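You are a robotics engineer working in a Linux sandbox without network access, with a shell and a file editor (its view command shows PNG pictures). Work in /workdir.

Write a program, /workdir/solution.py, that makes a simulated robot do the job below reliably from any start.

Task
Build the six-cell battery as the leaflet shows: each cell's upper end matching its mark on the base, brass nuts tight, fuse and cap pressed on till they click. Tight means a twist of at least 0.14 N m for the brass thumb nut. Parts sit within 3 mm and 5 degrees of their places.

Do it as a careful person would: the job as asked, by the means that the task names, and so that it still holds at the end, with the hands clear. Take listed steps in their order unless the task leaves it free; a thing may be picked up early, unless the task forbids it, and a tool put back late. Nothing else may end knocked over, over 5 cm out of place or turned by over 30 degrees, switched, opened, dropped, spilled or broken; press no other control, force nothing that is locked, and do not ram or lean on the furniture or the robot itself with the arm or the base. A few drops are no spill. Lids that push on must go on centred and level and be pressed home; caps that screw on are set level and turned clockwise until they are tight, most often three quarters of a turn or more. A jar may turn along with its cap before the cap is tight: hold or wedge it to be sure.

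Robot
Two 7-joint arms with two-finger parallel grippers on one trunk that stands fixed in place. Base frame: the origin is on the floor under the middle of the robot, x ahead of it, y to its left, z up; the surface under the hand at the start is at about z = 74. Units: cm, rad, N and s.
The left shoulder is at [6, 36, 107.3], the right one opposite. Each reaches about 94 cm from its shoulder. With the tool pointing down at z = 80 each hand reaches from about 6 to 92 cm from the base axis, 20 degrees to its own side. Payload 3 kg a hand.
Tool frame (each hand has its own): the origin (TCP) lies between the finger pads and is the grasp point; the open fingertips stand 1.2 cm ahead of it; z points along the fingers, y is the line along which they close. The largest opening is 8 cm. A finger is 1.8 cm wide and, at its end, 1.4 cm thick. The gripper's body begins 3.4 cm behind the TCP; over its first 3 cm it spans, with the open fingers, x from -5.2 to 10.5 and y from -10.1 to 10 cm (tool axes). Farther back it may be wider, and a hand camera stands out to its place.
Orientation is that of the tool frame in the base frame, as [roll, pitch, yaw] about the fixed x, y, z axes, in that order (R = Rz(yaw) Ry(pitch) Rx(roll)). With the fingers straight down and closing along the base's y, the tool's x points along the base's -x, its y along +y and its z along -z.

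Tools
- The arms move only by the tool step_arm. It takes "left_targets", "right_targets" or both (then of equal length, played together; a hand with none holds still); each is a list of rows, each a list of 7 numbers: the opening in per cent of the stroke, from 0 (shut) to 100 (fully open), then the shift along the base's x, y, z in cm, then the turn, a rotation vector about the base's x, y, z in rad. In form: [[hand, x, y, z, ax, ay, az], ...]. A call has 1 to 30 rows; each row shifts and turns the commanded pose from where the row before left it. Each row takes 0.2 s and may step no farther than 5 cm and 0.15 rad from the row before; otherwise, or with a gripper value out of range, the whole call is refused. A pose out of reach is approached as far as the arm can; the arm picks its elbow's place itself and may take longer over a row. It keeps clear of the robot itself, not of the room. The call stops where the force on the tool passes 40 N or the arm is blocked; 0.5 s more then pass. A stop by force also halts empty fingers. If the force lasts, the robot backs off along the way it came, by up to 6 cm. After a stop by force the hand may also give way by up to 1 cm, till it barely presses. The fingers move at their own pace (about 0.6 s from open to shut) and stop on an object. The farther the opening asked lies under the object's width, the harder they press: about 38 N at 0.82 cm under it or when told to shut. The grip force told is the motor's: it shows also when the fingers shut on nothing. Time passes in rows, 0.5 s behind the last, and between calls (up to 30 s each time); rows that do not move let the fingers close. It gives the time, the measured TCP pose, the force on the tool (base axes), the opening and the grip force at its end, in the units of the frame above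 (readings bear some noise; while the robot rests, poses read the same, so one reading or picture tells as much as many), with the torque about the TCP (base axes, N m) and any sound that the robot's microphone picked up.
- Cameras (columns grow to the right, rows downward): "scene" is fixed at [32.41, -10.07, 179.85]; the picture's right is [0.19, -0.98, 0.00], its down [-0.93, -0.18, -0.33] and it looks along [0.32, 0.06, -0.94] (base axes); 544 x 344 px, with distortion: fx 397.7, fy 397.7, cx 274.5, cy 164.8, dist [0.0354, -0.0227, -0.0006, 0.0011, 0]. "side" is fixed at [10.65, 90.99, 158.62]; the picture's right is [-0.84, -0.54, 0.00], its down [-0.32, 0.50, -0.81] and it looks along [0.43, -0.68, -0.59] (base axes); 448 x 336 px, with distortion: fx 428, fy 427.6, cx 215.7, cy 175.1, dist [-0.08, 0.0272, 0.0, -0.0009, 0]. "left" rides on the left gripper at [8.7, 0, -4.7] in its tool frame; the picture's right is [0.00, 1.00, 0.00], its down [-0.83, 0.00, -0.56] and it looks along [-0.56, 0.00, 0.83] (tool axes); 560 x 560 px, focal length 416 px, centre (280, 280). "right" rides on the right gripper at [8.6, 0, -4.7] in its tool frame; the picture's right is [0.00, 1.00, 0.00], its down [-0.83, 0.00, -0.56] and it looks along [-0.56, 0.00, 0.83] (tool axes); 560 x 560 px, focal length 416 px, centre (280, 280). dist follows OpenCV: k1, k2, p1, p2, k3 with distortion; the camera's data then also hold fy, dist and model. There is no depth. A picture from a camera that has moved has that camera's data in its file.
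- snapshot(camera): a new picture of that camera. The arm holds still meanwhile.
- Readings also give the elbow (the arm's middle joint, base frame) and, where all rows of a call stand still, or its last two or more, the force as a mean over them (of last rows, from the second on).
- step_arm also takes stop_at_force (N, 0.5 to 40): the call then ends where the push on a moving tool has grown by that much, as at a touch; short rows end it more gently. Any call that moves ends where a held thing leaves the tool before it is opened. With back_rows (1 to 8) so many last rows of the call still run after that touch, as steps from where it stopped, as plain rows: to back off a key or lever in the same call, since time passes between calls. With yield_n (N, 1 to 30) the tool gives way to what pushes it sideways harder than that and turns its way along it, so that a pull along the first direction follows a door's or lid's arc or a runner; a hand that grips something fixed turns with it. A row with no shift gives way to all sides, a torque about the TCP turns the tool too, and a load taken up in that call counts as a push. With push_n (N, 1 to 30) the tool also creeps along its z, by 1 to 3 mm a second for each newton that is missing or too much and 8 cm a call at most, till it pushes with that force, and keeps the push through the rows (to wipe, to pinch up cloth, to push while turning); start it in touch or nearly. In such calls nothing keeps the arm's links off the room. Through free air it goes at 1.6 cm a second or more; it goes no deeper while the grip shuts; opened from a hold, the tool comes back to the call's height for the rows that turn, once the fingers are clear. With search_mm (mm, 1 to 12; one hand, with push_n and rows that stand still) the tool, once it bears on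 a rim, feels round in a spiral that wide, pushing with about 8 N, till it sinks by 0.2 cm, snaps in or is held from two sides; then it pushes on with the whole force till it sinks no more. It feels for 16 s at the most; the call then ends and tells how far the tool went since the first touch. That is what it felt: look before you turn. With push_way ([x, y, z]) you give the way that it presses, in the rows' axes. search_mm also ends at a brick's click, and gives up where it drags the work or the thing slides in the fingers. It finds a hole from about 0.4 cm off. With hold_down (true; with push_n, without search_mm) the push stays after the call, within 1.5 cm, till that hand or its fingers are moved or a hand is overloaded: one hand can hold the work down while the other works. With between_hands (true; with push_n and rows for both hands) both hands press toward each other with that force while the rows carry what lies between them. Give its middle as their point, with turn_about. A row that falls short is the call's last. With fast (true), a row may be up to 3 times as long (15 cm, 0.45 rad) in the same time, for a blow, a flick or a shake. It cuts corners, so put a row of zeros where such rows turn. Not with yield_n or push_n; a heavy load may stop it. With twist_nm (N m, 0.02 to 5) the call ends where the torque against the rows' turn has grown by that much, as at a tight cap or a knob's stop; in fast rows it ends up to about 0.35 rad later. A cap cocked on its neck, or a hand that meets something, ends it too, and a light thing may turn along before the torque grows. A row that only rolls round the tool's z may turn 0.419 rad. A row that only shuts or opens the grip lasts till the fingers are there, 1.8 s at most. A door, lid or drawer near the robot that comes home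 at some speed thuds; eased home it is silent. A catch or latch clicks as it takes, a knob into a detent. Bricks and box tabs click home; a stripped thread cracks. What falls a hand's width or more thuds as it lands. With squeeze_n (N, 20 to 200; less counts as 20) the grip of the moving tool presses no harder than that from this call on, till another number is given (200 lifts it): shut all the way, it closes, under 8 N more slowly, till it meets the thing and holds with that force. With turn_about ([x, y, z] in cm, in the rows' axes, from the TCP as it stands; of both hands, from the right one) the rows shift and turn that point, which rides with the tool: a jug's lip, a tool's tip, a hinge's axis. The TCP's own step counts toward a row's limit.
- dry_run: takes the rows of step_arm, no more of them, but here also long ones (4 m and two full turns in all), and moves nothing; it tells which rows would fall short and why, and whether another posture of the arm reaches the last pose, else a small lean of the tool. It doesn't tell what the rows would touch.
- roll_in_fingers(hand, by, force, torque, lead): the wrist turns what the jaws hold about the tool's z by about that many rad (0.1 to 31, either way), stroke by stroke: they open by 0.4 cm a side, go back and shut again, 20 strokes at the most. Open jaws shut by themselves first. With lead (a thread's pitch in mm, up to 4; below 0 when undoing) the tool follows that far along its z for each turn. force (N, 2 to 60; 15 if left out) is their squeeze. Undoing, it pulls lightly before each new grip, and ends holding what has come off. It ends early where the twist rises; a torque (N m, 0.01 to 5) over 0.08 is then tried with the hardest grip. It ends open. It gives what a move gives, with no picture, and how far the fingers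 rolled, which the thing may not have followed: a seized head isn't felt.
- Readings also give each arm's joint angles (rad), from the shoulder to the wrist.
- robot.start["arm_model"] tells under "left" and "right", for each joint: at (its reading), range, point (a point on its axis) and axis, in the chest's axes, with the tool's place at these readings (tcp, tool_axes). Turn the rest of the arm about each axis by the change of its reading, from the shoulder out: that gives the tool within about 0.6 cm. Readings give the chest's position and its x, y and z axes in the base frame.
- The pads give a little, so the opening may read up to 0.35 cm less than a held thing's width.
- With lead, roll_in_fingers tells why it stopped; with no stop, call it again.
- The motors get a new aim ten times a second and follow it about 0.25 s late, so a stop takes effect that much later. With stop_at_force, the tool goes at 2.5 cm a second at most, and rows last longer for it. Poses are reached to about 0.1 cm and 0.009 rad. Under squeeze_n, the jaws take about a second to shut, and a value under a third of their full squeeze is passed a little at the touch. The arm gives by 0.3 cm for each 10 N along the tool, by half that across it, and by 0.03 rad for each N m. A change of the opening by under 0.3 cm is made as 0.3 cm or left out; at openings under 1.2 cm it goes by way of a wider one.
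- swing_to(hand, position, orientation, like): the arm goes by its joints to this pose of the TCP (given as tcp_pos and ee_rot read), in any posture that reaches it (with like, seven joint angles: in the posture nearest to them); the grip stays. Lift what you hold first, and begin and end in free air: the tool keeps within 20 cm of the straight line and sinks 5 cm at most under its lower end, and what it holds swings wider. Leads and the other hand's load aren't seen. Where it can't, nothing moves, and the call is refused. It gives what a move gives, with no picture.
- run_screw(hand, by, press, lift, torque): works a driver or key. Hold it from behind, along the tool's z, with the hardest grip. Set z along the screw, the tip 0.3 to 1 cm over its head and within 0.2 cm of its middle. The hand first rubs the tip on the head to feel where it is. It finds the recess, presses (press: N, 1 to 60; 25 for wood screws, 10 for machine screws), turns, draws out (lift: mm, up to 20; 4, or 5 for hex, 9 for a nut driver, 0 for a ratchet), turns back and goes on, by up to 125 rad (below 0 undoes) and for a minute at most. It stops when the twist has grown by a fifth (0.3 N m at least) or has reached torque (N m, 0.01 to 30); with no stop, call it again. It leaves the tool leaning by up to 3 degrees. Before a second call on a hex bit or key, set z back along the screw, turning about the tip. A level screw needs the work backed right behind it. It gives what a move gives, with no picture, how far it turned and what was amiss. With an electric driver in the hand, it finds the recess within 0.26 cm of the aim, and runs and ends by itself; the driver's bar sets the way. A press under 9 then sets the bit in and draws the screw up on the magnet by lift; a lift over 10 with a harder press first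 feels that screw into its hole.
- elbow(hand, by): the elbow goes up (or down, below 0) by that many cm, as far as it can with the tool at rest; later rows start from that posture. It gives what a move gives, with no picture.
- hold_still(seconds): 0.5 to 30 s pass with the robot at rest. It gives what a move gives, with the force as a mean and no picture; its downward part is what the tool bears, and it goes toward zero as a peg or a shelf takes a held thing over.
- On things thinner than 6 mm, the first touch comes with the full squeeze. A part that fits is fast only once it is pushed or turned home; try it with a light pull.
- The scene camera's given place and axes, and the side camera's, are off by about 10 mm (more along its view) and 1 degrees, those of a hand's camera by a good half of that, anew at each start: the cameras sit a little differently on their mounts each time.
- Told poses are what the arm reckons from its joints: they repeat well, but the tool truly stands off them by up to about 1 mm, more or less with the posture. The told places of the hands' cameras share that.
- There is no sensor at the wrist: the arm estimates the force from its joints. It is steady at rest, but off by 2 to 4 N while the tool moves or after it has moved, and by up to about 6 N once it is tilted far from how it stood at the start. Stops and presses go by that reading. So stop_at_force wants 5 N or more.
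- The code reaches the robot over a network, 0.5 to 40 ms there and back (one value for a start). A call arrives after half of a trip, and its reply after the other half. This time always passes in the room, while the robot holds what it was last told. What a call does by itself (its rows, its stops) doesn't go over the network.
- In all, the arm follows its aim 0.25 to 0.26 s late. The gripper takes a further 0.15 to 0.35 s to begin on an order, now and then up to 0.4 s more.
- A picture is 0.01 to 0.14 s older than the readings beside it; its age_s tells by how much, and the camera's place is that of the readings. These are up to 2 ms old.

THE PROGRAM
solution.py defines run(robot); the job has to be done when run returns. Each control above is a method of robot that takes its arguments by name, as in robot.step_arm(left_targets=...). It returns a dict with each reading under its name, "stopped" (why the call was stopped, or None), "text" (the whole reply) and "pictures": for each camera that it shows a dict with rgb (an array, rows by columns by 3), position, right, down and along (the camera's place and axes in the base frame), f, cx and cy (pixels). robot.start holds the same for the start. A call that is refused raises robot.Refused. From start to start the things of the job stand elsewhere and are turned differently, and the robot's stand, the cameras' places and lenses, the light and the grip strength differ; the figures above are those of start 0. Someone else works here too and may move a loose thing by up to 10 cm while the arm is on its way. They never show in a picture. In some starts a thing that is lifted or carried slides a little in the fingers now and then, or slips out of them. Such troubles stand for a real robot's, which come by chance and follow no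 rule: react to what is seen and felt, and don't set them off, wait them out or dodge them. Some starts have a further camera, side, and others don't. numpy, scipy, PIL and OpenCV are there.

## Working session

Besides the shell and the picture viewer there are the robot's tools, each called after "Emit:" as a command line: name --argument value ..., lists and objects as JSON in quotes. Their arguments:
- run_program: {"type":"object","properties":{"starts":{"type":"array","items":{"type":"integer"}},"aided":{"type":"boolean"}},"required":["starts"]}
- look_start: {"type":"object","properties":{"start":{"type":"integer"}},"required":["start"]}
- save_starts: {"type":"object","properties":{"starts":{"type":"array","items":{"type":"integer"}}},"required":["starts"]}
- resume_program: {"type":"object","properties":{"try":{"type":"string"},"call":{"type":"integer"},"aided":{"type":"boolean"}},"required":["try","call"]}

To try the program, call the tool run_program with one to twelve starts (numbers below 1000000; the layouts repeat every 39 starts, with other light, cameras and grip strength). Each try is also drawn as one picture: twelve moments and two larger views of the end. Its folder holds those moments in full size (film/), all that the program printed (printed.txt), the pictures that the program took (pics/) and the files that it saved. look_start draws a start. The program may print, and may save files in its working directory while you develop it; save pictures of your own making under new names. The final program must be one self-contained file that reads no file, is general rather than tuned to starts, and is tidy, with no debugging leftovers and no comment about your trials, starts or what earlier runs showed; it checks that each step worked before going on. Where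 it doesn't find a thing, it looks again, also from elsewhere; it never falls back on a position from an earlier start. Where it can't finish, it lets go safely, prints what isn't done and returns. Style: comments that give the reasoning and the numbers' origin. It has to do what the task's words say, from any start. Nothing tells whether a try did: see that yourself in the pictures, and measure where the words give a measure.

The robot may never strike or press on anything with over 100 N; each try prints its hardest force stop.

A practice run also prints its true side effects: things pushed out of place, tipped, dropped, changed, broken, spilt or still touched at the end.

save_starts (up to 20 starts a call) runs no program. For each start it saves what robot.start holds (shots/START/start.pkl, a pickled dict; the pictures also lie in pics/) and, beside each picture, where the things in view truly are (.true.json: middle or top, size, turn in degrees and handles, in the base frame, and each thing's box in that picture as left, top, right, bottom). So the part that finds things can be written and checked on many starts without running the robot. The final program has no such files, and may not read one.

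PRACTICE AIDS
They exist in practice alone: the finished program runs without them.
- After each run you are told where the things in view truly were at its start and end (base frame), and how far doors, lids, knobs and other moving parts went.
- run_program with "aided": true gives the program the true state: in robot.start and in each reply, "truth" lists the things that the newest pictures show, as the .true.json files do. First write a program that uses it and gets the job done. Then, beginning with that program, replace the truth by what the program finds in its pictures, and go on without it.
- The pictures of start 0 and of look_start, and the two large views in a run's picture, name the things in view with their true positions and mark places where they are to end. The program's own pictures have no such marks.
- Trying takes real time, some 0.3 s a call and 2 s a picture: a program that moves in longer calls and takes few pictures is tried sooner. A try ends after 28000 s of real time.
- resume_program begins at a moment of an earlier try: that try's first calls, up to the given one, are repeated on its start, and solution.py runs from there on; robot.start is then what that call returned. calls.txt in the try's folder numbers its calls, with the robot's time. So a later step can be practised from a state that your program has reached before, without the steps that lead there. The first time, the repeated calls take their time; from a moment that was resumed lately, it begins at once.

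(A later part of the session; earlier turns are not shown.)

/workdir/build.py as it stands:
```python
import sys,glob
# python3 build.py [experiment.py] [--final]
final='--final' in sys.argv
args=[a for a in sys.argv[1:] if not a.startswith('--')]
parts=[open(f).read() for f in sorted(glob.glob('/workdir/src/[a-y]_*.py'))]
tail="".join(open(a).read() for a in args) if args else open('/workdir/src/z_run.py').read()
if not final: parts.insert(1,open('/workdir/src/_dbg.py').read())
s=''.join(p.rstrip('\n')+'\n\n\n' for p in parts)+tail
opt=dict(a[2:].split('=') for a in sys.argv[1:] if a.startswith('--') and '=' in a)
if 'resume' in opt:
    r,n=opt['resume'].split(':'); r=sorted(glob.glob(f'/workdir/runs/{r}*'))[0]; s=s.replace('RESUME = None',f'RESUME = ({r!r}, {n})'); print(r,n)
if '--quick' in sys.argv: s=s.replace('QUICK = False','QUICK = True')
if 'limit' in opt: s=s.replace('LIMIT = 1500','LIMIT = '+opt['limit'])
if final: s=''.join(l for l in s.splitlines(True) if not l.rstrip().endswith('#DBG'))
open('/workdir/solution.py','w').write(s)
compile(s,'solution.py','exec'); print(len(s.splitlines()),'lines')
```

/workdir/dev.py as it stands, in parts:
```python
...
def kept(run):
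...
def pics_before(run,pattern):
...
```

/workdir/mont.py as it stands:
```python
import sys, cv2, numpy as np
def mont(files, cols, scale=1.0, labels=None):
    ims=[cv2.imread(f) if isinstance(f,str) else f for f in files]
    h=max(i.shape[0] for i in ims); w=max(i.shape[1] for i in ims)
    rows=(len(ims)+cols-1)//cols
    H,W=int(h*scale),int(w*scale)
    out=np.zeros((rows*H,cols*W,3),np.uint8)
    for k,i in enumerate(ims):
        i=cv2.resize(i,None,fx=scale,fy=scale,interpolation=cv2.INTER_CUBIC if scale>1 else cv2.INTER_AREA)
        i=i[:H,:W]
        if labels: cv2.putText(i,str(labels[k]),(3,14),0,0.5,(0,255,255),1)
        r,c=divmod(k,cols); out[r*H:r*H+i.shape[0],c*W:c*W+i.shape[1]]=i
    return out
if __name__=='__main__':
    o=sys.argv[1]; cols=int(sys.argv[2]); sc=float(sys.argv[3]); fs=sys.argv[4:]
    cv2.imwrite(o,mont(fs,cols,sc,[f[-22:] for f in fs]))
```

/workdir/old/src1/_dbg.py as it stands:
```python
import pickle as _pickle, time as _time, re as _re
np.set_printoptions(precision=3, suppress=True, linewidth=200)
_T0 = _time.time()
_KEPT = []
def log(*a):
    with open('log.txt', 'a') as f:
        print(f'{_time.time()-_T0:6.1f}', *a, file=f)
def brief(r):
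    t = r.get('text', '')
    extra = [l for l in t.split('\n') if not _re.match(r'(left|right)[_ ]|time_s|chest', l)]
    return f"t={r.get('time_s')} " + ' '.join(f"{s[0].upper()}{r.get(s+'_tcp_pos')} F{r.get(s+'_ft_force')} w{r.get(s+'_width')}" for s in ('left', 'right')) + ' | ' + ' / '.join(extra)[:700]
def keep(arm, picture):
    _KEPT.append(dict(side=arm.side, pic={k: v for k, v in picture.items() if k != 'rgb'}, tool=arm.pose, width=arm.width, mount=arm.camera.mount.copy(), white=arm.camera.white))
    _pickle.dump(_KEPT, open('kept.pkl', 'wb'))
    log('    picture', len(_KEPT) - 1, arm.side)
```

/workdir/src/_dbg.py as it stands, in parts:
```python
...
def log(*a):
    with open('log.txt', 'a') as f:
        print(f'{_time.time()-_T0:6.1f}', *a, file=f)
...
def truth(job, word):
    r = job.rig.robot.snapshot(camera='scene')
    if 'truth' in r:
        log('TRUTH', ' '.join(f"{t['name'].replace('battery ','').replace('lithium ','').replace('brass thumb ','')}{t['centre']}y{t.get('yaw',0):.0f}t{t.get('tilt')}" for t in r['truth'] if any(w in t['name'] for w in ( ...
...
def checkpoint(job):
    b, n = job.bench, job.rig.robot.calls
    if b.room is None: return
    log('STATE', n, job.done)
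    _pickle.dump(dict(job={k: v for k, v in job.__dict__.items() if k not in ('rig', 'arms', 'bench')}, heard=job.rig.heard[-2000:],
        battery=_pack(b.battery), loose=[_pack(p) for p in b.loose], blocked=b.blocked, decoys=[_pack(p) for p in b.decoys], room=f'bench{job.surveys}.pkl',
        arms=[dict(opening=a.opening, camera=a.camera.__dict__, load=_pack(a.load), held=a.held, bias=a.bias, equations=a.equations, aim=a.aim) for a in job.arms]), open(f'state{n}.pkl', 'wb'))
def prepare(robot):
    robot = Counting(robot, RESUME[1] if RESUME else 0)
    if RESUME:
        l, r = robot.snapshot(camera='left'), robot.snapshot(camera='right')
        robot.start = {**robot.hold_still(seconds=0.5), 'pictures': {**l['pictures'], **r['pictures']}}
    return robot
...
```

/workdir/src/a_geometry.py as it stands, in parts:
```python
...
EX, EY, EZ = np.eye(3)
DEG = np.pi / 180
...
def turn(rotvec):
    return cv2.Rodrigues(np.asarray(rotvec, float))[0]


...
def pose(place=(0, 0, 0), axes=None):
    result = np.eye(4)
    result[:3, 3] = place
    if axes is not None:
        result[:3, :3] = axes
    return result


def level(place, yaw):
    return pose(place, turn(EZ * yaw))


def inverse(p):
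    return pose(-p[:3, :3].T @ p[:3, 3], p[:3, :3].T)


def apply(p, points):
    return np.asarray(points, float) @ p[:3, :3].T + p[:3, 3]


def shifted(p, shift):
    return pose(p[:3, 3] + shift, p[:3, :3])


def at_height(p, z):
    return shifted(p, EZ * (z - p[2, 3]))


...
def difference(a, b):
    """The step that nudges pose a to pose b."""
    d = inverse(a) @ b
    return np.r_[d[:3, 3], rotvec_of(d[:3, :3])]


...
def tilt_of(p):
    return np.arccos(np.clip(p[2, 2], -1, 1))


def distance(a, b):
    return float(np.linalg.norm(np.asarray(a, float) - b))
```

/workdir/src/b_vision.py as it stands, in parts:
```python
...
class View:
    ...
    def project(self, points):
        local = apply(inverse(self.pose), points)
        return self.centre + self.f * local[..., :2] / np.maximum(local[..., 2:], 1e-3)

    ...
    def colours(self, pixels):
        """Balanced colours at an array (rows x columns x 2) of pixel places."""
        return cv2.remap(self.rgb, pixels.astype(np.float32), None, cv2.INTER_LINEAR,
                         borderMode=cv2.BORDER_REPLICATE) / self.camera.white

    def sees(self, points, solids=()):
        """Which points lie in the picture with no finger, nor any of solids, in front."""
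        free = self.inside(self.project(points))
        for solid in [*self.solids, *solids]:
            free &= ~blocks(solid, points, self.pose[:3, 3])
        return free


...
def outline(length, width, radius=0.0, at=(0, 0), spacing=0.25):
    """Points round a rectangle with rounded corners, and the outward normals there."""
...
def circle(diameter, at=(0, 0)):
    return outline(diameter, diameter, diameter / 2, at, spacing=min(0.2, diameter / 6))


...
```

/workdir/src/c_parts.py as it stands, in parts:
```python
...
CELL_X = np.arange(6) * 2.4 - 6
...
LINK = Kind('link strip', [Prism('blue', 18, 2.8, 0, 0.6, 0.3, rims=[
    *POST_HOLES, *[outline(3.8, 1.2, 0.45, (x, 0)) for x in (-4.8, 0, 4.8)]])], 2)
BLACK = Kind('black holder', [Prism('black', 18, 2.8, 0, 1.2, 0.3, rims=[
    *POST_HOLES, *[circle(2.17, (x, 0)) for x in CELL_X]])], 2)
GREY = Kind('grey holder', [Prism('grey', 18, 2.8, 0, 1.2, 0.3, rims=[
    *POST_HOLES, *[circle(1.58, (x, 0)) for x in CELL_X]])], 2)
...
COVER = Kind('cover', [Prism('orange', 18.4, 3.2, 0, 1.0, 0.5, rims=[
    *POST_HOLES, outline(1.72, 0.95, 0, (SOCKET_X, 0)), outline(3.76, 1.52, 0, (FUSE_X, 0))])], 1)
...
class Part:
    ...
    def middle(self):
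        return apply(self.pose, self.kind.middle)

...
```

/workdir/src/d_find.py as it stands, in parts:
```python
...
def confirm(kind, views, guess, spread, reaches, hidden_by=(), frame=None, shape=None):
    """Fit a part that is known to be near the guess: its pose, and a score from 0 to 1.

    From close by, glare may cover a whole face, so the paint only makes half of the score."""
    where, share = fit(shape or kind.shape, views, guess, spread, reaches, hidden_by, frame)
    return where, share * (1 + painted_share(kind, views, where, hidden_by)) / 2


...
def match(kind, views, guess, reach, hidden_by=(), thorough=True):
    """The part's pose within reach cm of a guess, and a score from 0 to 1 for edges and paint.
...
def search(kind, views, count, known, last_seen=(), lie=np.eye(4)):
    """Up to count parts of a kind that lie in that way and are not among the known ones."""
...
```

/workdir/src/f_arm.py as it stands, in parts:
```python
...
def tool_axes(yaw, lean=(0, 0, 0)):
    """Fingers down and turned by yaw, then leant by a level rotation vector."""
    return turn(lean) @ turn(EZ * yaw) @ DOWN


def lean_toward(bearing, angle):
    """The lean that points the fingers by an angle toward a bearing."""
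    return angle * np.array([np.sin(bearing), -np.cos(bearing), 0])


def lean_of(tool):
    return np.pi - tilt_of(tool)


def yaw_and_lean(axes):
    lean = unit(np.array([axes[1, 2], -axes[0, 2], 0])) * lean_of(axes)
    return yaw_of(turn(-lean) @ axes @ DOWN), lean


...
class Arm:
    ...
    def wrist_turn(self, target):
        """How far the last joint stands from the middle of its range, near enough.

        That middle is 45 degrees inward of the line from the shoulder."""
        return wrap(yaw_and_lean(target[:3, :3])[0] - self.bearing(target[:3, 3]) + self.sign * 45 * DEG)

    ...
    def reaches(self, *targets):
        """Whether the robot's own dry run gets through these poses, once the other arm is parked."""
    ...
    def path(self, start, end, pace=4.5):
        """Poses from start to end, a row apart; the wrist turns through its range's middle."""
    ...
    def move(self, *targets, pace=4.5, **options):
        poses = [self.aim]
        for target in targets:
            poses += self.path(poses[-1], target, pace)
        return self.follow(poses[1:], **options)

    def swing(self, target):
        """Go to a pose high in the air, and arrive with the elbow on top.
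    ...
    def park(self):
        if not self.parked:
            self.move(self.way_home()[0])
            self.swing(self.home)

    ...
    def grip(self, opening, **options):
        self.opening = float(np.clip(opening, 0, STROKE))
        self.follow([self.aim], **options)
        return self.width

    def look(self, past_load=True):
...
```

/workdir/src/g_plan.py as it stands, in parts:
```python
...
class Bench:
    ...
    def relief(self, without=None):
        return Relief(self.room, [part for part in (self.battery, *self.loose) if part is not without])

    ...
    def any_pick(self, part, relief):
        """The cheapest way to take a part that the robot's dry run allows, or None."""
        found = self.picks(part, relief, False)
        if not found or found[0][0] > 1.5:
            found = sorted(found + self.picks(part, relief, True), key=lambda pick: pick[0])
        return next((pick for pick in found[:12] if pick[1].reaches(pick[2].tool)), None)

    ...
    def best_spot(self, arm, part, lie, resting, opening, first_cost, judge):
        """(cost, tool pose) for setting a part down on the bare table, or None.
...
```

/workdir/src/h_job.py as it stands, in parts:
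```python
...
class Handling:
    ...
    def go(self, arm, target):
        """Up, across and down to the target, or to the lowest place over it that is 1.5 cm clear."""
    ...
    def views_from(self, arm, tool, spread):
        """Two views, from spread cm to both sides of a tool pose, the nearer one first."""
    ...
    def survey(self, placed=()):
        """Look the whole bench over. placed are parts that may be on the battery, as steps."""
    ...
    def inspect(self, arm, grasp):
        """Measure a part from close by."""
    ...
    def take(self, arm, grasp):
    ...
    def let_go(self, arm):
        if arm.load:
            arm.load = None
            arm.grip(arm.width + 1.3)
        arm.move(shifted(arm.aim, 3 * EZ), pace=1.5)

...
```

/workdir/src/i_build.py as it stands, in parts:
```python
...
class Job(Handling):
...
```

View /workdir/pics/a.png

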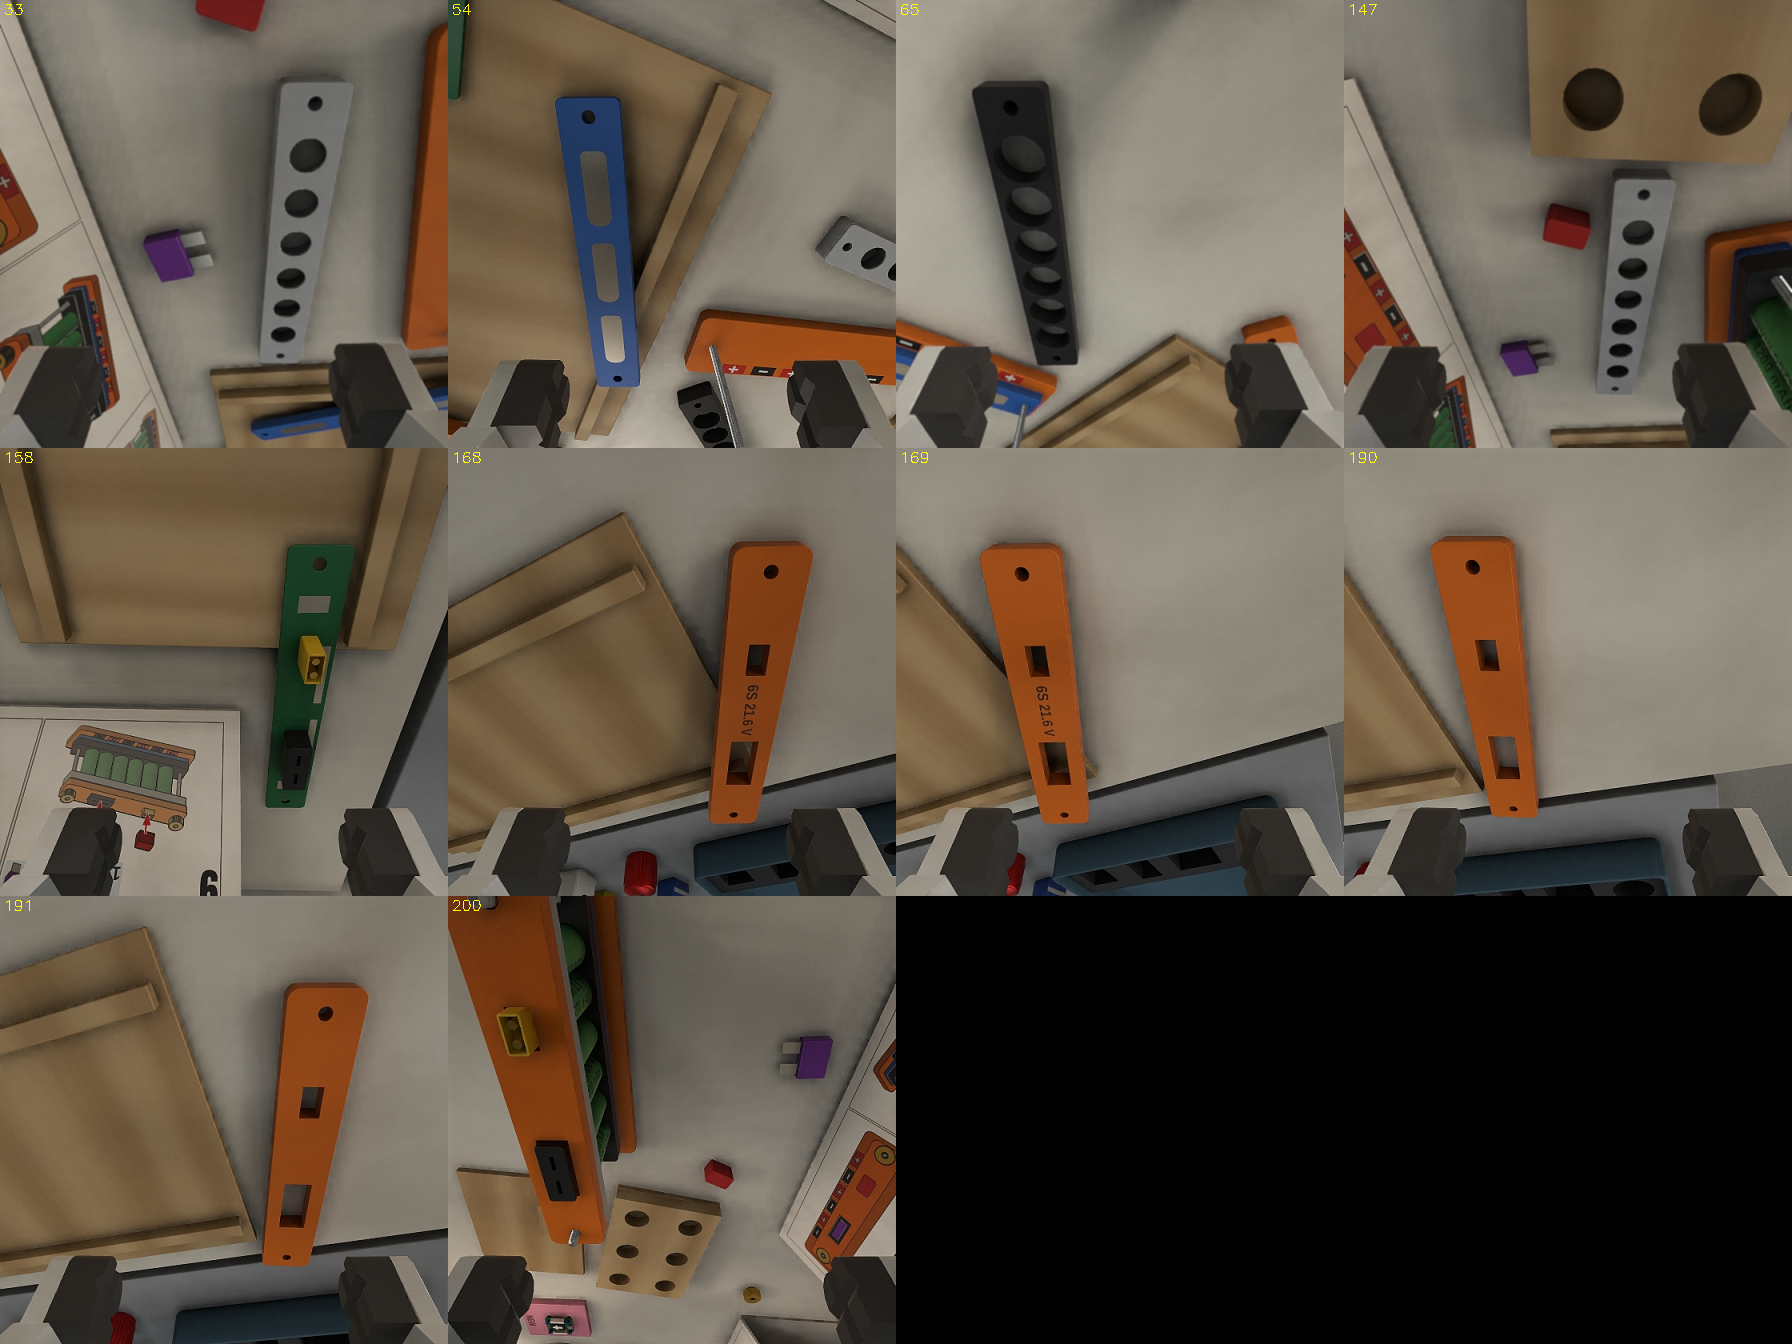

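```bash
cd /workdir && cat > exp/flip.py <<'E'
def hand_over(job, arm, held):
    """held: part pose in the other tool."""
    other, part = arm.other, arm.load
    rel = arm.held @ inverse(held)     # other tool in this tool's frame
    angle = np.arccos(np.clip(rel[2, 2], -1, 1))
    opts = []
    for yaw in (0, np.pi):
        a = pose((0, 0, 0), tool_axes(yaw, lean_toward(-arm.sign * np.pi / 2, angle / 2)))
        a = shifted(a, np.array((48, 0, 100)) - apply(a @ arm.held, part.kind.middle))
        b = a @ rel
        log('OPT', yaw, a[:3, 3], a[:3, 2], b[:3, 3], b[:3, 2], arm.wrist_turn(a) / DEG, other.wrist_turn(b) / DEG, arm.reaches(a))
        opts.append((lean_of(b) + 0.1 * yaw, a, b))
    _, a, b = min(opts, key=lambda o: o[0])
    arm.move(at_height(arm.aim, 100), a)
    other.opening = 4.6
    other.move(b @ pose((0, 0, -9)))
    v = other.look()
    where, score = confirm(part.kind, [v], arm.pose @ arm.held, [0.2] * 3 + [0.02] * 3, (0.3, 0.15, 0.07))
    log('HANDOVER', score, difference(arm.pose @ arm.held, where))
    job.rig.robot.snapshot(camera='scene')
    ok = other.move(b, pace=0.6, stop_at_force=7)
    log('THERE', ok, difference(b, other.pose))
    w = other.grip(0)
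    other.load, other.held, arm.load = part, held, None
    job.rig.robot.snapshot(camera='scene')
    arm.grip(arm.width + 1.3)
    arm.move(arm.aim @ pose((0, 0, -9)), pace=1.5)
    arm.move(arm.home)
    arm.swing(arm.home)
    other.move(pose(other.aim[:3, 3], tool_axes(yaw_and_lean(other.aim[:3, :3])[0])))
    other.look()
    truth(job, 'all')

def run(robot):
    robot = prepare(robot)
    job = Job(robot)
    job.survey()
    for kind in (COVER, LINK, GREY, BLACK):
      try:
        part = [p for p in job.bench.loose if p.kind is kind][0]
        for _ in range(2):
            pick = job.bench.any_pick(part, job.bench.relief(part))
            if part.inspected: job.take(*pick[1:])
            else: job.inspect(*pick[1:])
        arm = pick[1]
        x = inverse(arm.held)[0, 3]
        mine = inverse(arm.held)
        th = kind.shape[0].high
        tool = pose((-np.sign(x) * 4.5, 0, th / 2 - 1.0), np.diag([np.sign(mine[0, 0]), np.sign(mine[0, 0]), 1.0]))
        hand_over(job, arm, inverse(tool))
        other = arm.other
        lie = kind.lie(pose(axes=turn(np.pi * EX)))
        spot = job.bench.best_spot(other, part, lie, inverse(other.held @ inverse(lie)), 4.5, lambda l: 0.02 * distance(l.middle[:2], (56, 0)), lambda l: 0)
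        job.go(other, spot[1])
        other.move(shifted(spot[1], 0.05 * EZ), pace=0.5, stop_at_force=6)
        part.pose = other.pose @ other.held
        job.bench.loose.append(part)
        job.let_go(other)
        job.views_from(other, other.aim @ pose((0, 0, -6)), 4)
        truth(job, 'all')
      except Trouble as t:
        log('TROUBLE', t)
    for a in job.arms: a.park()
    job.survey()
    checkpoint(job)
E
python3 build.py exp/flip.py --limit=1500
```

```text
2405 lines
```

Emit:
run_program --starts '[132]' --aided true

```text
start 132: the program ran to its end; ended at 343 s after 280 calls; force stops 0; side effects: none; picture: runs/044_start132/film.png
truly, at the start (base frame, cm): battery base middle [61.8, 11.8, 79.4], turned -18.0 degrees; link strip middle [60.3, 32.2, 75.7], turned -91.0 degrees; black cell holder middle [72.3, 32.1, 76.0], turned -91.0 degrees; grey cell holder middle [34.9, 26.1, 74.6], turned 91.0 degrees; contact board middle [78.3, 32.0, 76.4], turned -91.0 degrees; battery cover middle [66.3, 32.2, 75.9], turned -91.0 degrees; lithium cell middle [69.5, -20.4, 77.5], turned -159.0 degrees; lithium cell middle [70.6, -4.5, 78.1], turned -88.0 degrees; lithium cell middle [68.6, -26.1, 77.5], turned 117.0 degrees; lithium cell middle [75.6, 0.9, 78.1], turned -88.0 degrees; lithium cell middle [44.5, 6.8, 77.5], turned 106.0 degrees; lithium cell middle [70.8, -9.7, 78.1], turned -88.0 degrees; brass thumb nut middle [78.8, 11.5, 74.6], turned -57.0 degrees; brass thumb nut middle [46.6, -6.9, 74.6], turned 5.0 degrees; purple fuse middle [44.9, 26.6, 74.4], turned 111.0 degrees; red socket cap middle [59.3, -17.0, 75.1], turned 94.0 degrees
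truly, at the end (base frame, cm):
```

```bash
cd /workdir && sed -n '/FOUND/,$p' runs/044_start132/log.txt | cut -c1-330 | head -48
```

```text
  69.0 FOUND base[61.8 11.8 74.6]t0s0.82 plus [ 68.7 -26.2  77.6]t0s0.68 plus [ 69.6 -20.5  77.6]t0s0.64 plus [44.6  6.8 77.4]t0s0.54 minus[75.7  0.8 78.2]t0s0.52 minus[70.9 -9.8 78.2]t0s0.52 minus[70.7 -4.6 78.1]t0s0.47 link [60.3 32.2 75.8]t2s0.90 black[72.3 32.  76.1]t1s0.91 grey [34.9 26.1 74.6]t0s0.82 conta[78.3 31.9 75.6]t
  73.9     +step_arm {'left_targets': 12} t=127.0 L[62.24, 36.28, 85.86] F[-0.1, 0.3, -1.0] w5.99 J[-0.1, 0.4, 0.1, 2.2, -0.1, 0.6, -1.6] | 
  74.3     picture 32 left
  74.6     +step_arm {'left_targets': 2} t=127.9 L[70.25, 36.15, 86.14] F[-0.6, -0.2, -0.7] w5.99 J[-0.1, 0.6, 0.1, 1.9, -0.1, 0.7, -1.5] | 
  75.0     picture 33 left
  75.0 INSPECT cover 0.94 [66.256 32.142 75.361] 0 [-0.034 -0.046 -0.163 -0.023 -0.001  0.001]
  75.6     +step_arm {'left_targets': 2} t=129.1 L[66.34, 36.27, 79.77] F[1.1, -0.6, 0.4] w4.4 J[-0.1, 0.6, 0.1, 2.0, -0.1, 0.6, -1.5] | 
  75.8     +step_arm {'left_targets': 1, 'stop_at_force': 8} t=129.8 L[66.37, 36.25, 79.82] F[1.3, -0.6, -0.2] w4.4 J[-0.1, 0.6, 0.1, 2.0, -0.1, 0.6, -1.5] | 
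  76.2     picture 34 left
  76.2 TAKE left cover 0.91 cost 0.0 lean 0 True [-0.001 -0.02   0.001 -0.    -0.     0.001]
  76.9     +step_arm {'left_targets': 10, 'stop_at_force': 7} t=132.4 L[66.42, 36.24, 76.8] F[0.5, -1.8, -0.1] w4.4 J[-0.1, 0.7, 0.1, 2.0, -0.1, 0.5, -1.5] | 
  77.8     +step_arm {'left_targets': 1, 'squeeze_n': 200} t=134.0 L[66.42, 36.24, 76.79] F[0.5, -1.7, -0.3] w3.11 J[-0.1, 0.7, 0.1, 2.0, -0.1, 0.5, -1.5] | 
  77.8 GRIP 3.11 3.2
  78.3     +step_arm {'left_targets': 3} t=135.1 L[66.43, 36.27, 80.29] F[0.6, -0.3, -0.8] w3.11 J[-0.1, 0.6, 0.1, 2.0, -0.1, 0.6, -1.5] | 
  78.8     picture 35 left
  78.8 HELD cover 0.97 1 [ 0.034  0.031  0.053  0.002 -0.005  0.002]
  78.8 OPT 0 [ 43.941   0.907 100.033] [ 0.    -1.    -0.003] [52.505 -0.977 99.986] [-0.005  1.     0.005] 87.76647941878362 -81.80990983093166 True
  78.9 OPT 3.141592653589793 [52.059  0.907 99.972] [ 0.    -1.    -0.003] [ 43.495  -0.977 100.009] [0.005 1.    0.001] -97.69590125075669 91.53621253040384 True
  82.0     +step_arm {'left_targets': 28} t=141.3 L[44.12, 1.1, 99.89] F[3.9, 6.4, -3.7] w3.11 J[-0.0, 0.1, 0.4, 2.5, 1.9, 1.3, -1.1] | 
  83.4     +step_arm {'right_targets': 12} t=144.2 R[52.49, -9.9, 100.04] F[0.4, 1.0, -0.3] w4.59 J[0.1, 0.2, -0.0, 2.4, 1.7, 1.5, -1.0] | 
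  83.9     picture 36 right
  83.9 HANDOVER 0.9690548780487804 [ 0.239  0.033  0.041  0.     0.009 -0.003]
  86.1     +step_arm {'right_targets': 15, 'stop_at_force': 7} t=148.4 R[52.5, -0.93, 100.01] F[-0.1, 1.5, -1.1] w4.59 J[0.2, 0.3, 0.1, 2.3, 1.8, 1.4, -1.0] | 
  86.1 THERE True [-0.068  0.021 -0.036  0.003  0.003 -0.002]
  86.8     +step_arm {'right_targets': 1} t=150.0 R[52.51, -0.94, 99.99] F[0.3, 1.0, -0.9] w3.15 J[0.2, 0.3, 0.1, 2.3, 1.8, 1.4, -1.0] | 
  87.7     +step_arm {'left_targets': 1} t=150.9 L[44.09, 1.1, 99.94] F[3.3, 6.4, -2.8] w4.4 J[-0.0, 0.1, 0.4, 2.5, 1.9, 1.3, -1.1] | 
  88.7     +step_arm {'left_targets': 7} t=152.8 L[44.02, 10.14, 100.0] F[2.4, 5.4, -2.8] w4.4 J[-0.1, 0.1, 0.3, 2.6, 1.7, 1.5, -1.1] | 
  90.1     +step_arm {'left_targets': 12} t=155.7 L[40.15, 50.16, 109.9] F[0.6, -1.7, -0.6] w4.4 J[-0.7, -0.6, 0.2, 2.6, 0.1, 1.2, -0.5] | 
  90.7     +swing_to {'hand': 'left'} t=156.8 L[40.02, 49.99, 109.99] F[0.1, 1.7, 0.0] w4.4 J[-0.4, -0.6, 0.0, 2.6, 0.0, 1.2, -0.4] | 
  92.5     +step_arm {'right_targets': 12} t=159.8 R[52.48, -0.95, 100.04] F[-2.0, 0.6, 1.3] w3.15 J[0.6, 0.2, 0.1, 2.0, -0.0, 0.9, 0.7] | 
  93.0     picture 37 right
  93.3 TRUTH base[61.8, 11.8, 79.4]y-18t0 link strip[60.3, 32.2, 75.7]y-91t0 black cell holder[72.3, 32.1, 76.0]y-91t0 grey cell holder[34.9, 26.1, 74.6]y91t0 contact board[78.3, 32.0, 76.4]y-91t0 cover[48.1, -0.9, 99.0]y0t179 cell[69.5, -20.4, 77.5]y-159t0 cell[70.6, -4.5, 78.1]y-88t180 cell[68.6, -26.1, 77.5]y117t0 cell[75.6, 
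  94.8     +step_arm {'right_targets': 6} t=161.9 R[53.92, 4.31, 77.07] F[0.1, -0.5, 1.2] w3.15 J[0.6, 0.7, 0.1, 1.9, -0.1, 0.6, 0.3] | 
  95.4     +step_arm {'right_targets': 3, 'stop_at_force': 6} t=163.0 R[53.94, 4.22, 75.64] F[-0.4, 1.6, 2.5] w3.15 J[0.6, 0.7, 0.1, 1.9, -0.1, 0.5, 0.3] | 
  95.7     +step_arm {'right_targets': 1} t=164.1 R[53.94, 4.21, 75.64] F[-0.4, 1.3, 2.2] w4.44 J[0.6, 0.7, 0.1, 1.9, -0.1, 0.5, 0.3] | 
  96.0     +step_arm {'right_targets': 3} t=165.2 R[53.88, 4.25, 78.58] F[-0.1, 0.3, -0.3] w4.44 J[0.6, 0.7, 0.1, 1.9, -0.1, 0.6, 0.3] | 
  96.2     +step_arm {'right_targets': 2} t=166.1 R[55.79, 0.72, 84.59] F[-1.6, 0.8, 1.2] w4.44 J[0.5, 0.5, 0.1, 2.0, -0.1, 0.7, 0.2] | 
  96.7     picture 38 right
  97.0     +step_arm {'right_targets': 2} t=167.1 R[52.03, 7.67, 84.63] F[0.1, -0.1, -0.3] w4.44 J[0.6, 0.6, 0.2, 1.9, -0.1, 0.7, 0.3] | 
  97.4     picture 39 right
  97.8 TRUTH base[61.8, 11.8, 79.4]y-18t0 link strip[60.3, 32.2, 75.7]y-91t0 black cell holder[72.3, 32.1, 76.0]y-91t0 grey cell holder[34.9, 26.1, 74.6]y91t0 contact board[78.3, 32.0, 76.4]y-91t0 cover[50.1, 2.1, 74.5]y29t180 cell[69.5, -20.4, 77.5]y-159t0 cell[70.6, -4.5, 78.1]y-88t180 cell[68.6, -26.1, 77.5]y117t0 cell[75.6, 
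  98.5     +step_arm {'right_targets': 4} t=168.6 R[51.97, 7.69, 100.06] F[-1.0, 0.1, -0.4] w4.44 J[0.6, 0.3, 0.2, 1.8, -0.1, 1.0, 0.3] | 
  99.1     +swing_to {'hand': 'right'} t=171.1 R[39.95, -49.98, 109.98] F[0.1, 0.3, 1.3] w4.44 J[-0.4, -0.6, 0.0, 2.6, 0.0, 1.2, -0.4] | 
  99.9     +step_arm {'left_targets': 12} t=174.1 L[56.0, 36.4, 85.64] F[-0.6, 0.2, -0.5] w6.03 J[-0.1, 0.2, 0.1, 2.4, -0.0, 0.4, -1.6] | 
 100.3     picture 40 left
 100.6     +step_arm {'left_targets': 2} t=175.1 L[63.95, 36.29, 85.99] F[0.5, 0.7, 0.2] w6.03 J[-0.1, 0.4, 0.1, 2.1, -0.0, 0.6, -1.6] | 
 101.1     picture 41 left
 101.2 INSPECT link strip 0.85 [60.252 32.212 75.347] 0 [-0.023  0.075 -0.126  0.036  0.005 -0.001]
```

```bash
cd /workdir && export PYTHONPATH=$PYTHONPATH:/workdir && grep -E "HANDOVER|THERE|TROUBLE|FOUND" runs/044_start132/log.txt | cut -c1-600 | tail -9; grep TRUTH runs/044_start132/log.txt | tail -1 | cut -c1-300; cat > tmp/g3.py <<'E'
from dev import *
run='044_start132'; V=kept(run)
ks=[k for k,l in pics_before(run,'TRUTH')][1::2]
ks=[j for k in ks for j in (k-1,k)]
cv2.imwrite('pics/a.png',mont([V[k].rgb[:,:,::-1].copy() for k in ks],4,0.8,[str(k) for k in ks]))
E
python3 tmp/g3.py
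```

```text
  83.9 HANDOVER 0.9690548780487804 [ 0.239  0.033  0.041  0.     0.009 -0.003]
  86.1 THERE True [-0.068  0.021 -0.036  0.003  0.003 -0.002]
 109.4 HANDOVER 0.9941860465116279 [-0.253 -0.009 -0.022  0.002 -0.007 -0.003]
 111.3 THERE True [-0.054 -0.005 -0.01   0.001  0.002  0.002]
 134.5 HANDOVER 0.6938941679818443 [ 0.008 -0.049 -0.012  0.002  0.005 -0.001]
 137.2 THERE True [-0.059 -0.004 -0.01   0.001  0.    -0.006]
 163.4 HANDOVER 0.95625 [-0.318 -0.08   0.082 -0.007 -0.006 -0.002]
 165.8 THERE True [ 0.    -0.068 -0.044  0.005 -0.001  0.002]
 222.9 FOUND base[61.8 11.7 74.6]t0s0.79 plus [ 69.5 -20.5  77.6]t0s0.67 plus [ 68.7 -26.2  77.6]t0s0.66 plus [44.5  6.8 77.4]t0s0.56 minus[75.6  0.8 78.2]t0s0.51 minus[70.9 -9.8 78.2]t0s0.50 minus[70.7 -4.6 78.2]t0s0.47 link [40.  10.1 74.4]t176s0.91 black[ 48.1 -24.   74.7]t179s0.91 grey [42.1 -9.8 74.7]t180s0.54 conta[78.3 31.9 75.6]t1s0.76 cover[50.2  2.1 74.6]t180s0.86 nut[46.6 -7.  74.8]t1s0.71 nut[78.8 11.4 74.8]t2s0.71 cap[ 59.4 -17.1  75.2]t19s0.79 fuse[45.4 26.9 74.5]t2s0.76
 179.7 TRUTH 
```

View /workdir/pics/a.png

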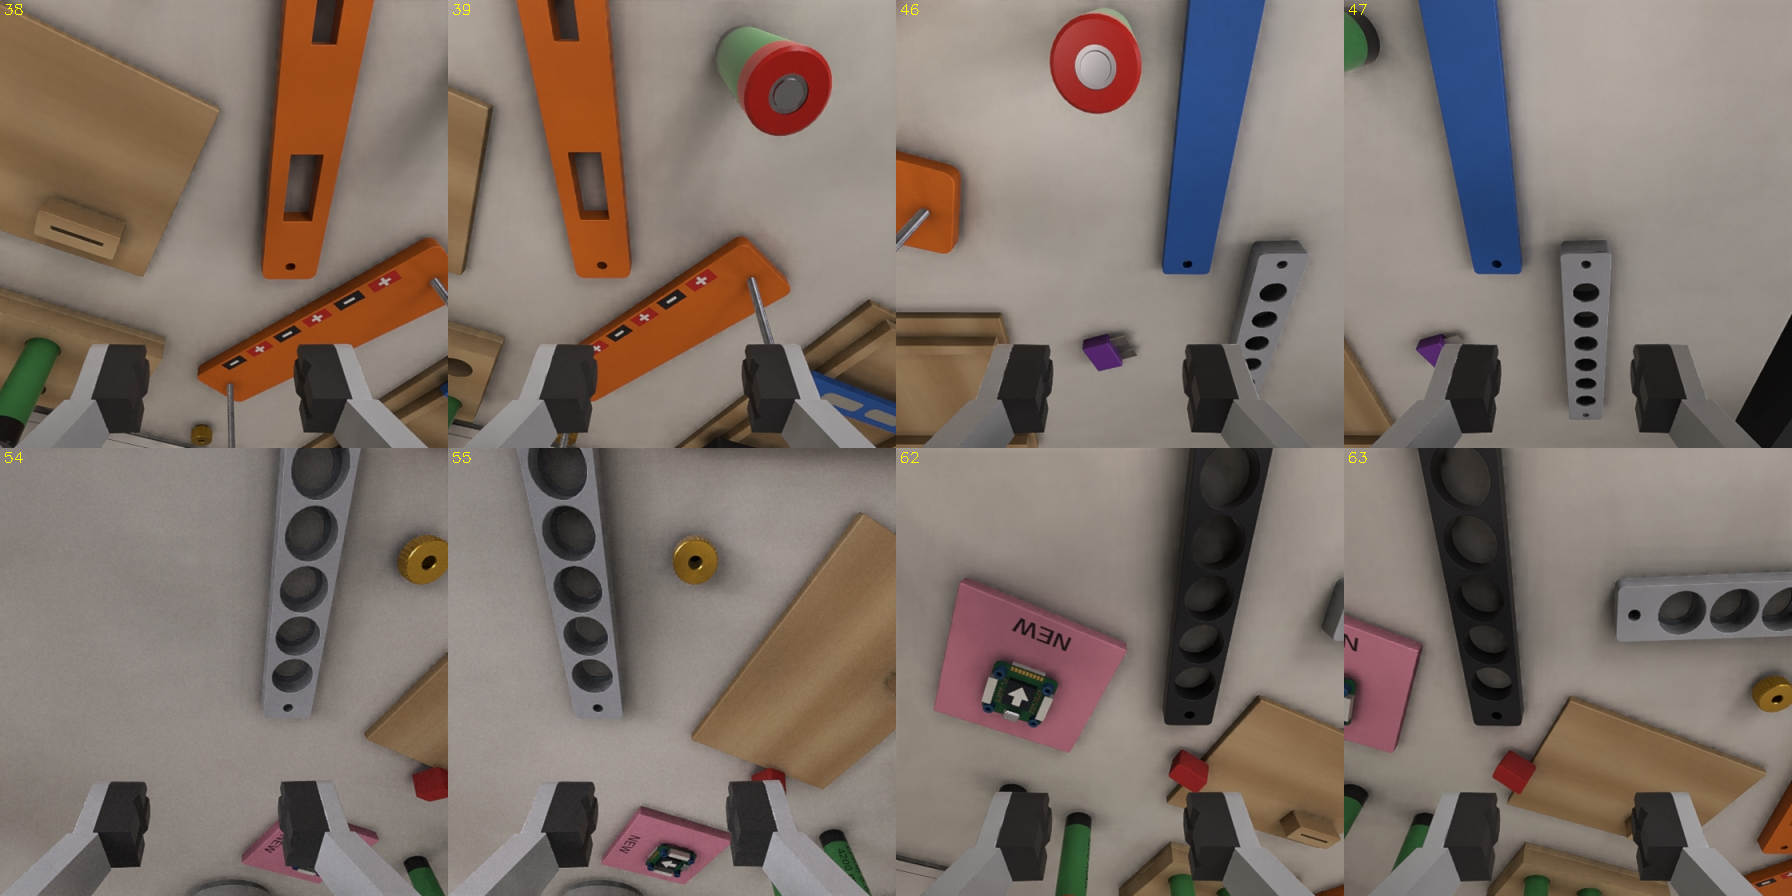

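```bash
cd /workdir && grep TRUTH runs/044_start132/log.txt | cut -c1-260; sed -n '/ 16[0-9]\.[0-9] HANDOVER/,$p' runs/044_start132/log.txt | cut -c1-200 | head -30
```

```text
  93.3 TRUTH base[61.8, 11.8, 79.4]y-18t0 link strip[60.3, 32.2, 75.7]y-91t0 black cell holder[72.3, 32.1, 76.0]y-91t0 grey cell holder[34.9, 26.1, 74.6]y91t0 contact board[78.3, 32.0, 76.4]y-91t0 cover[48.1, -0.9, 99.0]y0t179 cell[69.5, -20.4, 77.5]y-159t0 ce
  97.8 TRUTH base[61.8, 11.8, 79.4]y-18t0 link strip[60.3, 32.2, 75.7]y-91t0 black cell holder[72.3, 32.1, 76.0]y-91t0 grey cell holder[34.9, 26.1, 74.6]y91t0 contact board[78.3, 32.0, 76.4]y-91t0 cover[50.1, 2.1, 74.5]y29t180 cell[69.5, -20.4, 77.5]y-159t0 ce
 117.5 TRUTH base[61.8, 11.8, 79.4]y-18t0 link strip[48.1, -0.9, 98.9]y0t179 black cell holder[72.3, 32.1, 76.0]y-91t0 grey cell holder[34.9, 26.1, 74.6]y91t0 contact board[78.3, 32.0, 76.4]y-91t0 cover[50.1, 2.1, 74.5]y29t180 cell[69.5, -20.4, 77.5]y-159t0 ce
 122.4 TRUTH 
 145.3 TRUTH 
 151.0 TRUTH 
 174.4 TRUTH 
 179.7 TRUTH 
 163.4 HANDOVER 0.95625 [-0.318 -0.08   0.082 -0.007 -0.006 -0.002]
 165.8     +step_arm {'right_targets': 16, 'stop_at_force': 7} t=283.1 R[52.43, -0.93, 99.99] F[-0.1, -0.1, 0.7] w4.59 J[0.2, 0.3, 0.1, 2.3, 1.8, 1.4, -1.0] | 
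 165.8 THERE True [ 0.    -0.068 -0.044  0.005 -0.001  0.002]
 166.9     +step_arm {'right_targets': 1} t=284.8 R[52.44, -0.94, 100.04] F[-0.5, 0.9, -0.2] w2.74 J[0.2, 0.3, 0.1, 2.3, 1.8, 1.4, -1.0] | 
 168.0     +step_arm {'left_targets': 1} t=285.9 L[43.97, 1.24, 99.99] F[3.1, 6.2, -3.1] w4.03 J[-0.1, 0.1, 0.5, 2.5, 1.9, 1.3, -1.1] | 
 169.0     +step_arm {'left_targets': 6} t=287.6 L[43.98, 10.22, 100.08] F[2.9, 5.9, -3.1] w4.03 J[-0.3, 0.0, 0.4, 2.6, 1.7, 1.5, -1.1] | 
 170.8     +step_arm {'left_targets': 12} t=290.5 L[40.05, 50.19, 110.07] F[-0.8, -1.4, -0.7] w4.03 J[-0.8, -0.6, 0.3, 2.5, 0.2, 1.2, -0.6] | 
 171.5     +swing_to {'hand': 'left'} t=291.8 L[40.01, 50.0, 109.98] F[-0.3, 1.0, 1.0] w4.03 J[-0.4, -0.6, 0.0, 2.6, 0.0, 1.2, -0.4] | 
 173.5     +step_arm {'right_targets': 12} t=294.7 R[52.48, -0.97, 100.03] F[-2.2, 0.4, 0.7] w2.74 J[0.6, 0.2, 0.1, 2.0, -0.0, 0.9, 0.6] | 
 174.0     picture 61 right
 174.4 TRUTH 
 176.3     +step_arm {'right_targets': 9} t=297.4 R[51.86, -21.86, 77.16] F[-0.2, 0.6, 0.9] w2.74 J[0.3, 0.4, -0.0, 2.4, 0.0, 0.3, -0.2] | 
 177.0     +step_arm {'right_targets': 3, 'stop_at_force': 6} t=298.4 R[51.86, -21.81, 75.69] F[-1.8, 0.9, 1.9] w2.74 J[0.3, 0.5, -0.0, 2.4, -0.0, 0.2, -0.2] | 
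 177.6     +step_arm {'right_targets': 1} t=299.6 R[51.86, -21.81, 75.68] F[-1.8, 0.7, 2.2] w4.03 J[0.3, 0.5, -0.0, 2.4, -0.0, 0.2, -0.2] | 
 178.0     +step_arm {'right_targets': 3} t=300.7 R[51.82, -21.79, 78.69] F[-1.8, 1.0, -0.4] w4.03 J[0.3, 0.4, -0.0, 2.4, -0.0, 0.3, -0.2] | 
 178.3     +step_arm {'right_targets': 2} t=301.6 R[53.84, -25.4, 84.71] F[-1.4, 2.0, -0.6] w4.03 J[0.2, 0.2, -0.0, 2.4, 0.0, 0.5, -0.3] | 
 178.7     picture 62 right
 179.0     +step_arm {'right_targets': 2} t=302.5 R[49.9, -18.31, 84.64] F[-0.6, -0.1, 0.1] w4.03 J[0.4, 0.2, 0.0, 2.5, -0.0, 0.4, -0.1] | 
 179.3     picture 63 right
 179.7 TRUTH 
 180.0     +step_arm {'right_targets': 4} t=303.9 R[49.94, -18.38, 99.97] F[-1.2, 1.4, 0.8] w4.03 J[0.3, -0.1, 0.0, 2.4, 0.0, 0.9, -0.1] | 
 180.6     +swing_to {'hand': 'right'} t=306.0 R[39.97, -49.98, 110.08] F[-0.9, 1.9, 0.5] w4.03 J[-0.4, -0.6, 0.0, 2.6, 0.0, 1.2, -0.4] | 
 180.9     +step_arm {'left_targets': 1} t=307.3 L[40.03, 49.97, 110.01] F[1.5, -1.1, 0.2] w7.96 J[-0.4, -0.6, 0.0, 2.6, 0.0, 1.2, -0.4] | 
 181.3     +swing_to {'hand': 'left'} t=308.7 L[48.93, 34.77, 109.4] F[0.5, -0.4, 0.5] w7.96 J[0.0, -0.5, -0.0, 2.6, 0.1, 0.8, -0.4] | 
 181.7     picture 64 left
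 182.1     +swing_to {'hand': 'left'} t=309.9 L[48.95, 20.77, 109.5] F[0.8, 0.8, -0.2] w7.96 J[0.3, -0.4, 0.0, 2.5, 0.0, 0.8, -0.0] | 
 182.5     picture 65 left
 182.9     +swing_to {'hand': 'left'} t=311.2 L[48.9, 6.76, 109.48] F[0.7, 1.4, -1.0] w7.96 J[0.7, -0.2, -0.0, 2.3, -0.1, 0.8, 0.3] | 
 183.3     picture 66 left
 183.9     +swing_to {'hand': 'left'} t=312.9 L[56.3, 7.7, 104.83] F[-0.6, 1.1, 0.1] w7.96 J[0.5, 0.3, -0.0, 1.7, 0.0, 1.5, 0.1] | 
```

```bash
cd /workdir && export PYTHONPATH=$PYTHONPATH:/workdir && cat > tmp/g4.py <<'E'
from dev import *
import re
MARK={LINK:[outline(3.8, 1.2, 0.45, (x, 0)) for x in (-4.8, 0, 4.8)], GREY:[circle(1.58, (x, 0)) for x in CELL_X], COVER:[outline(3.4,0.3,0,(-0.9,0),spacing=0.08)]}
def marked(kind, views, where, d=0.14):
    points, normals = (np.vstack(c) for c in zip(*MARK[kind]))
    ch=[]
    for view in views:
        sides=[apply(where, np.c_[points + s * normals, np.full(len(points), kind.shape[0].high)]) for s in (-d, d)]
        a,b=(view.colours(view.project(p)[None])[0] for p in sides)
        ch.append(np.abs(np.log((a+0.05)/(b+0.05))).max(1)[view.sees(sides[0])&view.sees(sides[1])])
    ch=np.concatenate(ch)
    return len(ch)/len(points), [round(float(np.mean(ch>t)),2) for t in (0.1,0.15,0.25)]
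names={k.name:k for k in MARK}
out=[]
for d in sorted(glob.glob('runs/04[03]*')+glob.glob('runs/039*')):
    run=os.path.basename(d); hits=pics_before(run,'INSPECT (cover|link|grey)'); 
    if not hits: continue
    V=kept(run)
    for k,l in hits:
        m=re.search(r'INSPECT ([a-z ]+) ([\d.]+) \[([^\]]*)\] (\d+)',l); kind=names[m[1]]; p=np.array(m[3].split(),float)
        vs=V[k-1:k+1]; t=vs[1].tool; yaw=np.arctan2(t[1,1],t[0,1])+np.pi/2
        w,s=match(kind,vs,level(p,yaw),0.6)
        out.append((kind.name,*marked(kind,vs,w)[::-1],round(s,2),run,k))
    del V
for n in names:
    o=sorted([x for x in out if x[0]==n],key=lambda x:x[1][1]); print(n,len(o),'median',o[len(o)//2][1], 'min seen',min(x[2] for x in o))
    for x in o[:5]: print('  ',x[1:])
V=kept('044_start132')
for kind,ks,p in ((COVER,(38,39),(50.1,2.1,74)),(LINK,(46,47),(40,10.1,74)),(GREY,(54,55),(42.1,-9.8,74))):
    vs=[V[k] for k in ks]; t=vs[1].tool; yaw=np.arctan2(t[1,1],t[0,1])+np.pi/2
    w,s=match(kind,vs,level(p,yaw),0.6); print('flipped',kind.name,round(s,2),marked(kind,vs,w),w[:3,3],tilt_of(w)/DEG)
E
time python3 tmp/g4.py
```

```text
link strip 49 median [1.0, 1.0, 1.0] min seen 2.0
   ([0.86, 0.84, 0.82], 2.0, np.float64(0.59), '039_start98', 33)
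   ([1.0, 1.0, 1.0], 2.0, np.float64(0.88), '039_start102', 54)
   ([1.0, 1.0, 1.0], 2.0, np.float64(0.84), '039_start104', 33)
   ([1.0, 1.0, 0.97], 2.0, np.float64(0.84), '039_start106', 33)
   ([1.0, 1.0, 1.0], 2.0, np.float64(0.92), '039_start108', 33)
grey holder 43 median [1.0, 1.0, 1.0] min seen 2.0
   ([0.86, 0.84, 0.79], 2.0, np.float64(0.49), '039_start106', 121)
   ([0.9, 0.88, 0.85], 2.0, np.float64(0.62), '040_start106', 126)
   ([0.98, 0.97, 0.97], 2.0, np.float64(0.9), '040_start81', 165)
   ([0.99, 0.98, 0.97], 2.0, np.float64(0.65), '040_start116', 238)
   ([1.0, 0.99, 0.97], 2.0, np.float64(0.88), '040_start115', 142)
cover 36 median [0.78, 0.67, 0.51] min seen 2.0
   ([0.01, 0.0, 0.0], 2.0, np.float64(0.98), '043_start127', 191)
   ([0.73, 0.55, 0.32], 2.0, np.float64(0.89), '043_start155', 187)
   ([0.67, 0.56, 0.31], 2.0, np.float64(0.97), '039_start84', 194)
   ([0.72, 0.56, 0.39], 2.0, np.float64(0.9), '040_start84', 205)
   ([0.74, 0.57, 0.41], 2.0, np.float64(0.76), '040_start116', 265)
flipped cover 0.96 (2.0, [0.01, 0.0, 0.0]) [50.192  1.923 74.024] 0.9591938585186046
flipped link strip 0.59 (1.6140350877192982, [0.0, 0.0, 0.0]) [40.179  9.984 74.033] 3.3684489654278775
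flipped grey holder 0.37 (1.625, [0.82, 0.71, 0.55]) [42.149 -9.969 74.063] 0.8617954588844381
real	2m42.356s
user	2m22.347s
sys	0m7.935s
```

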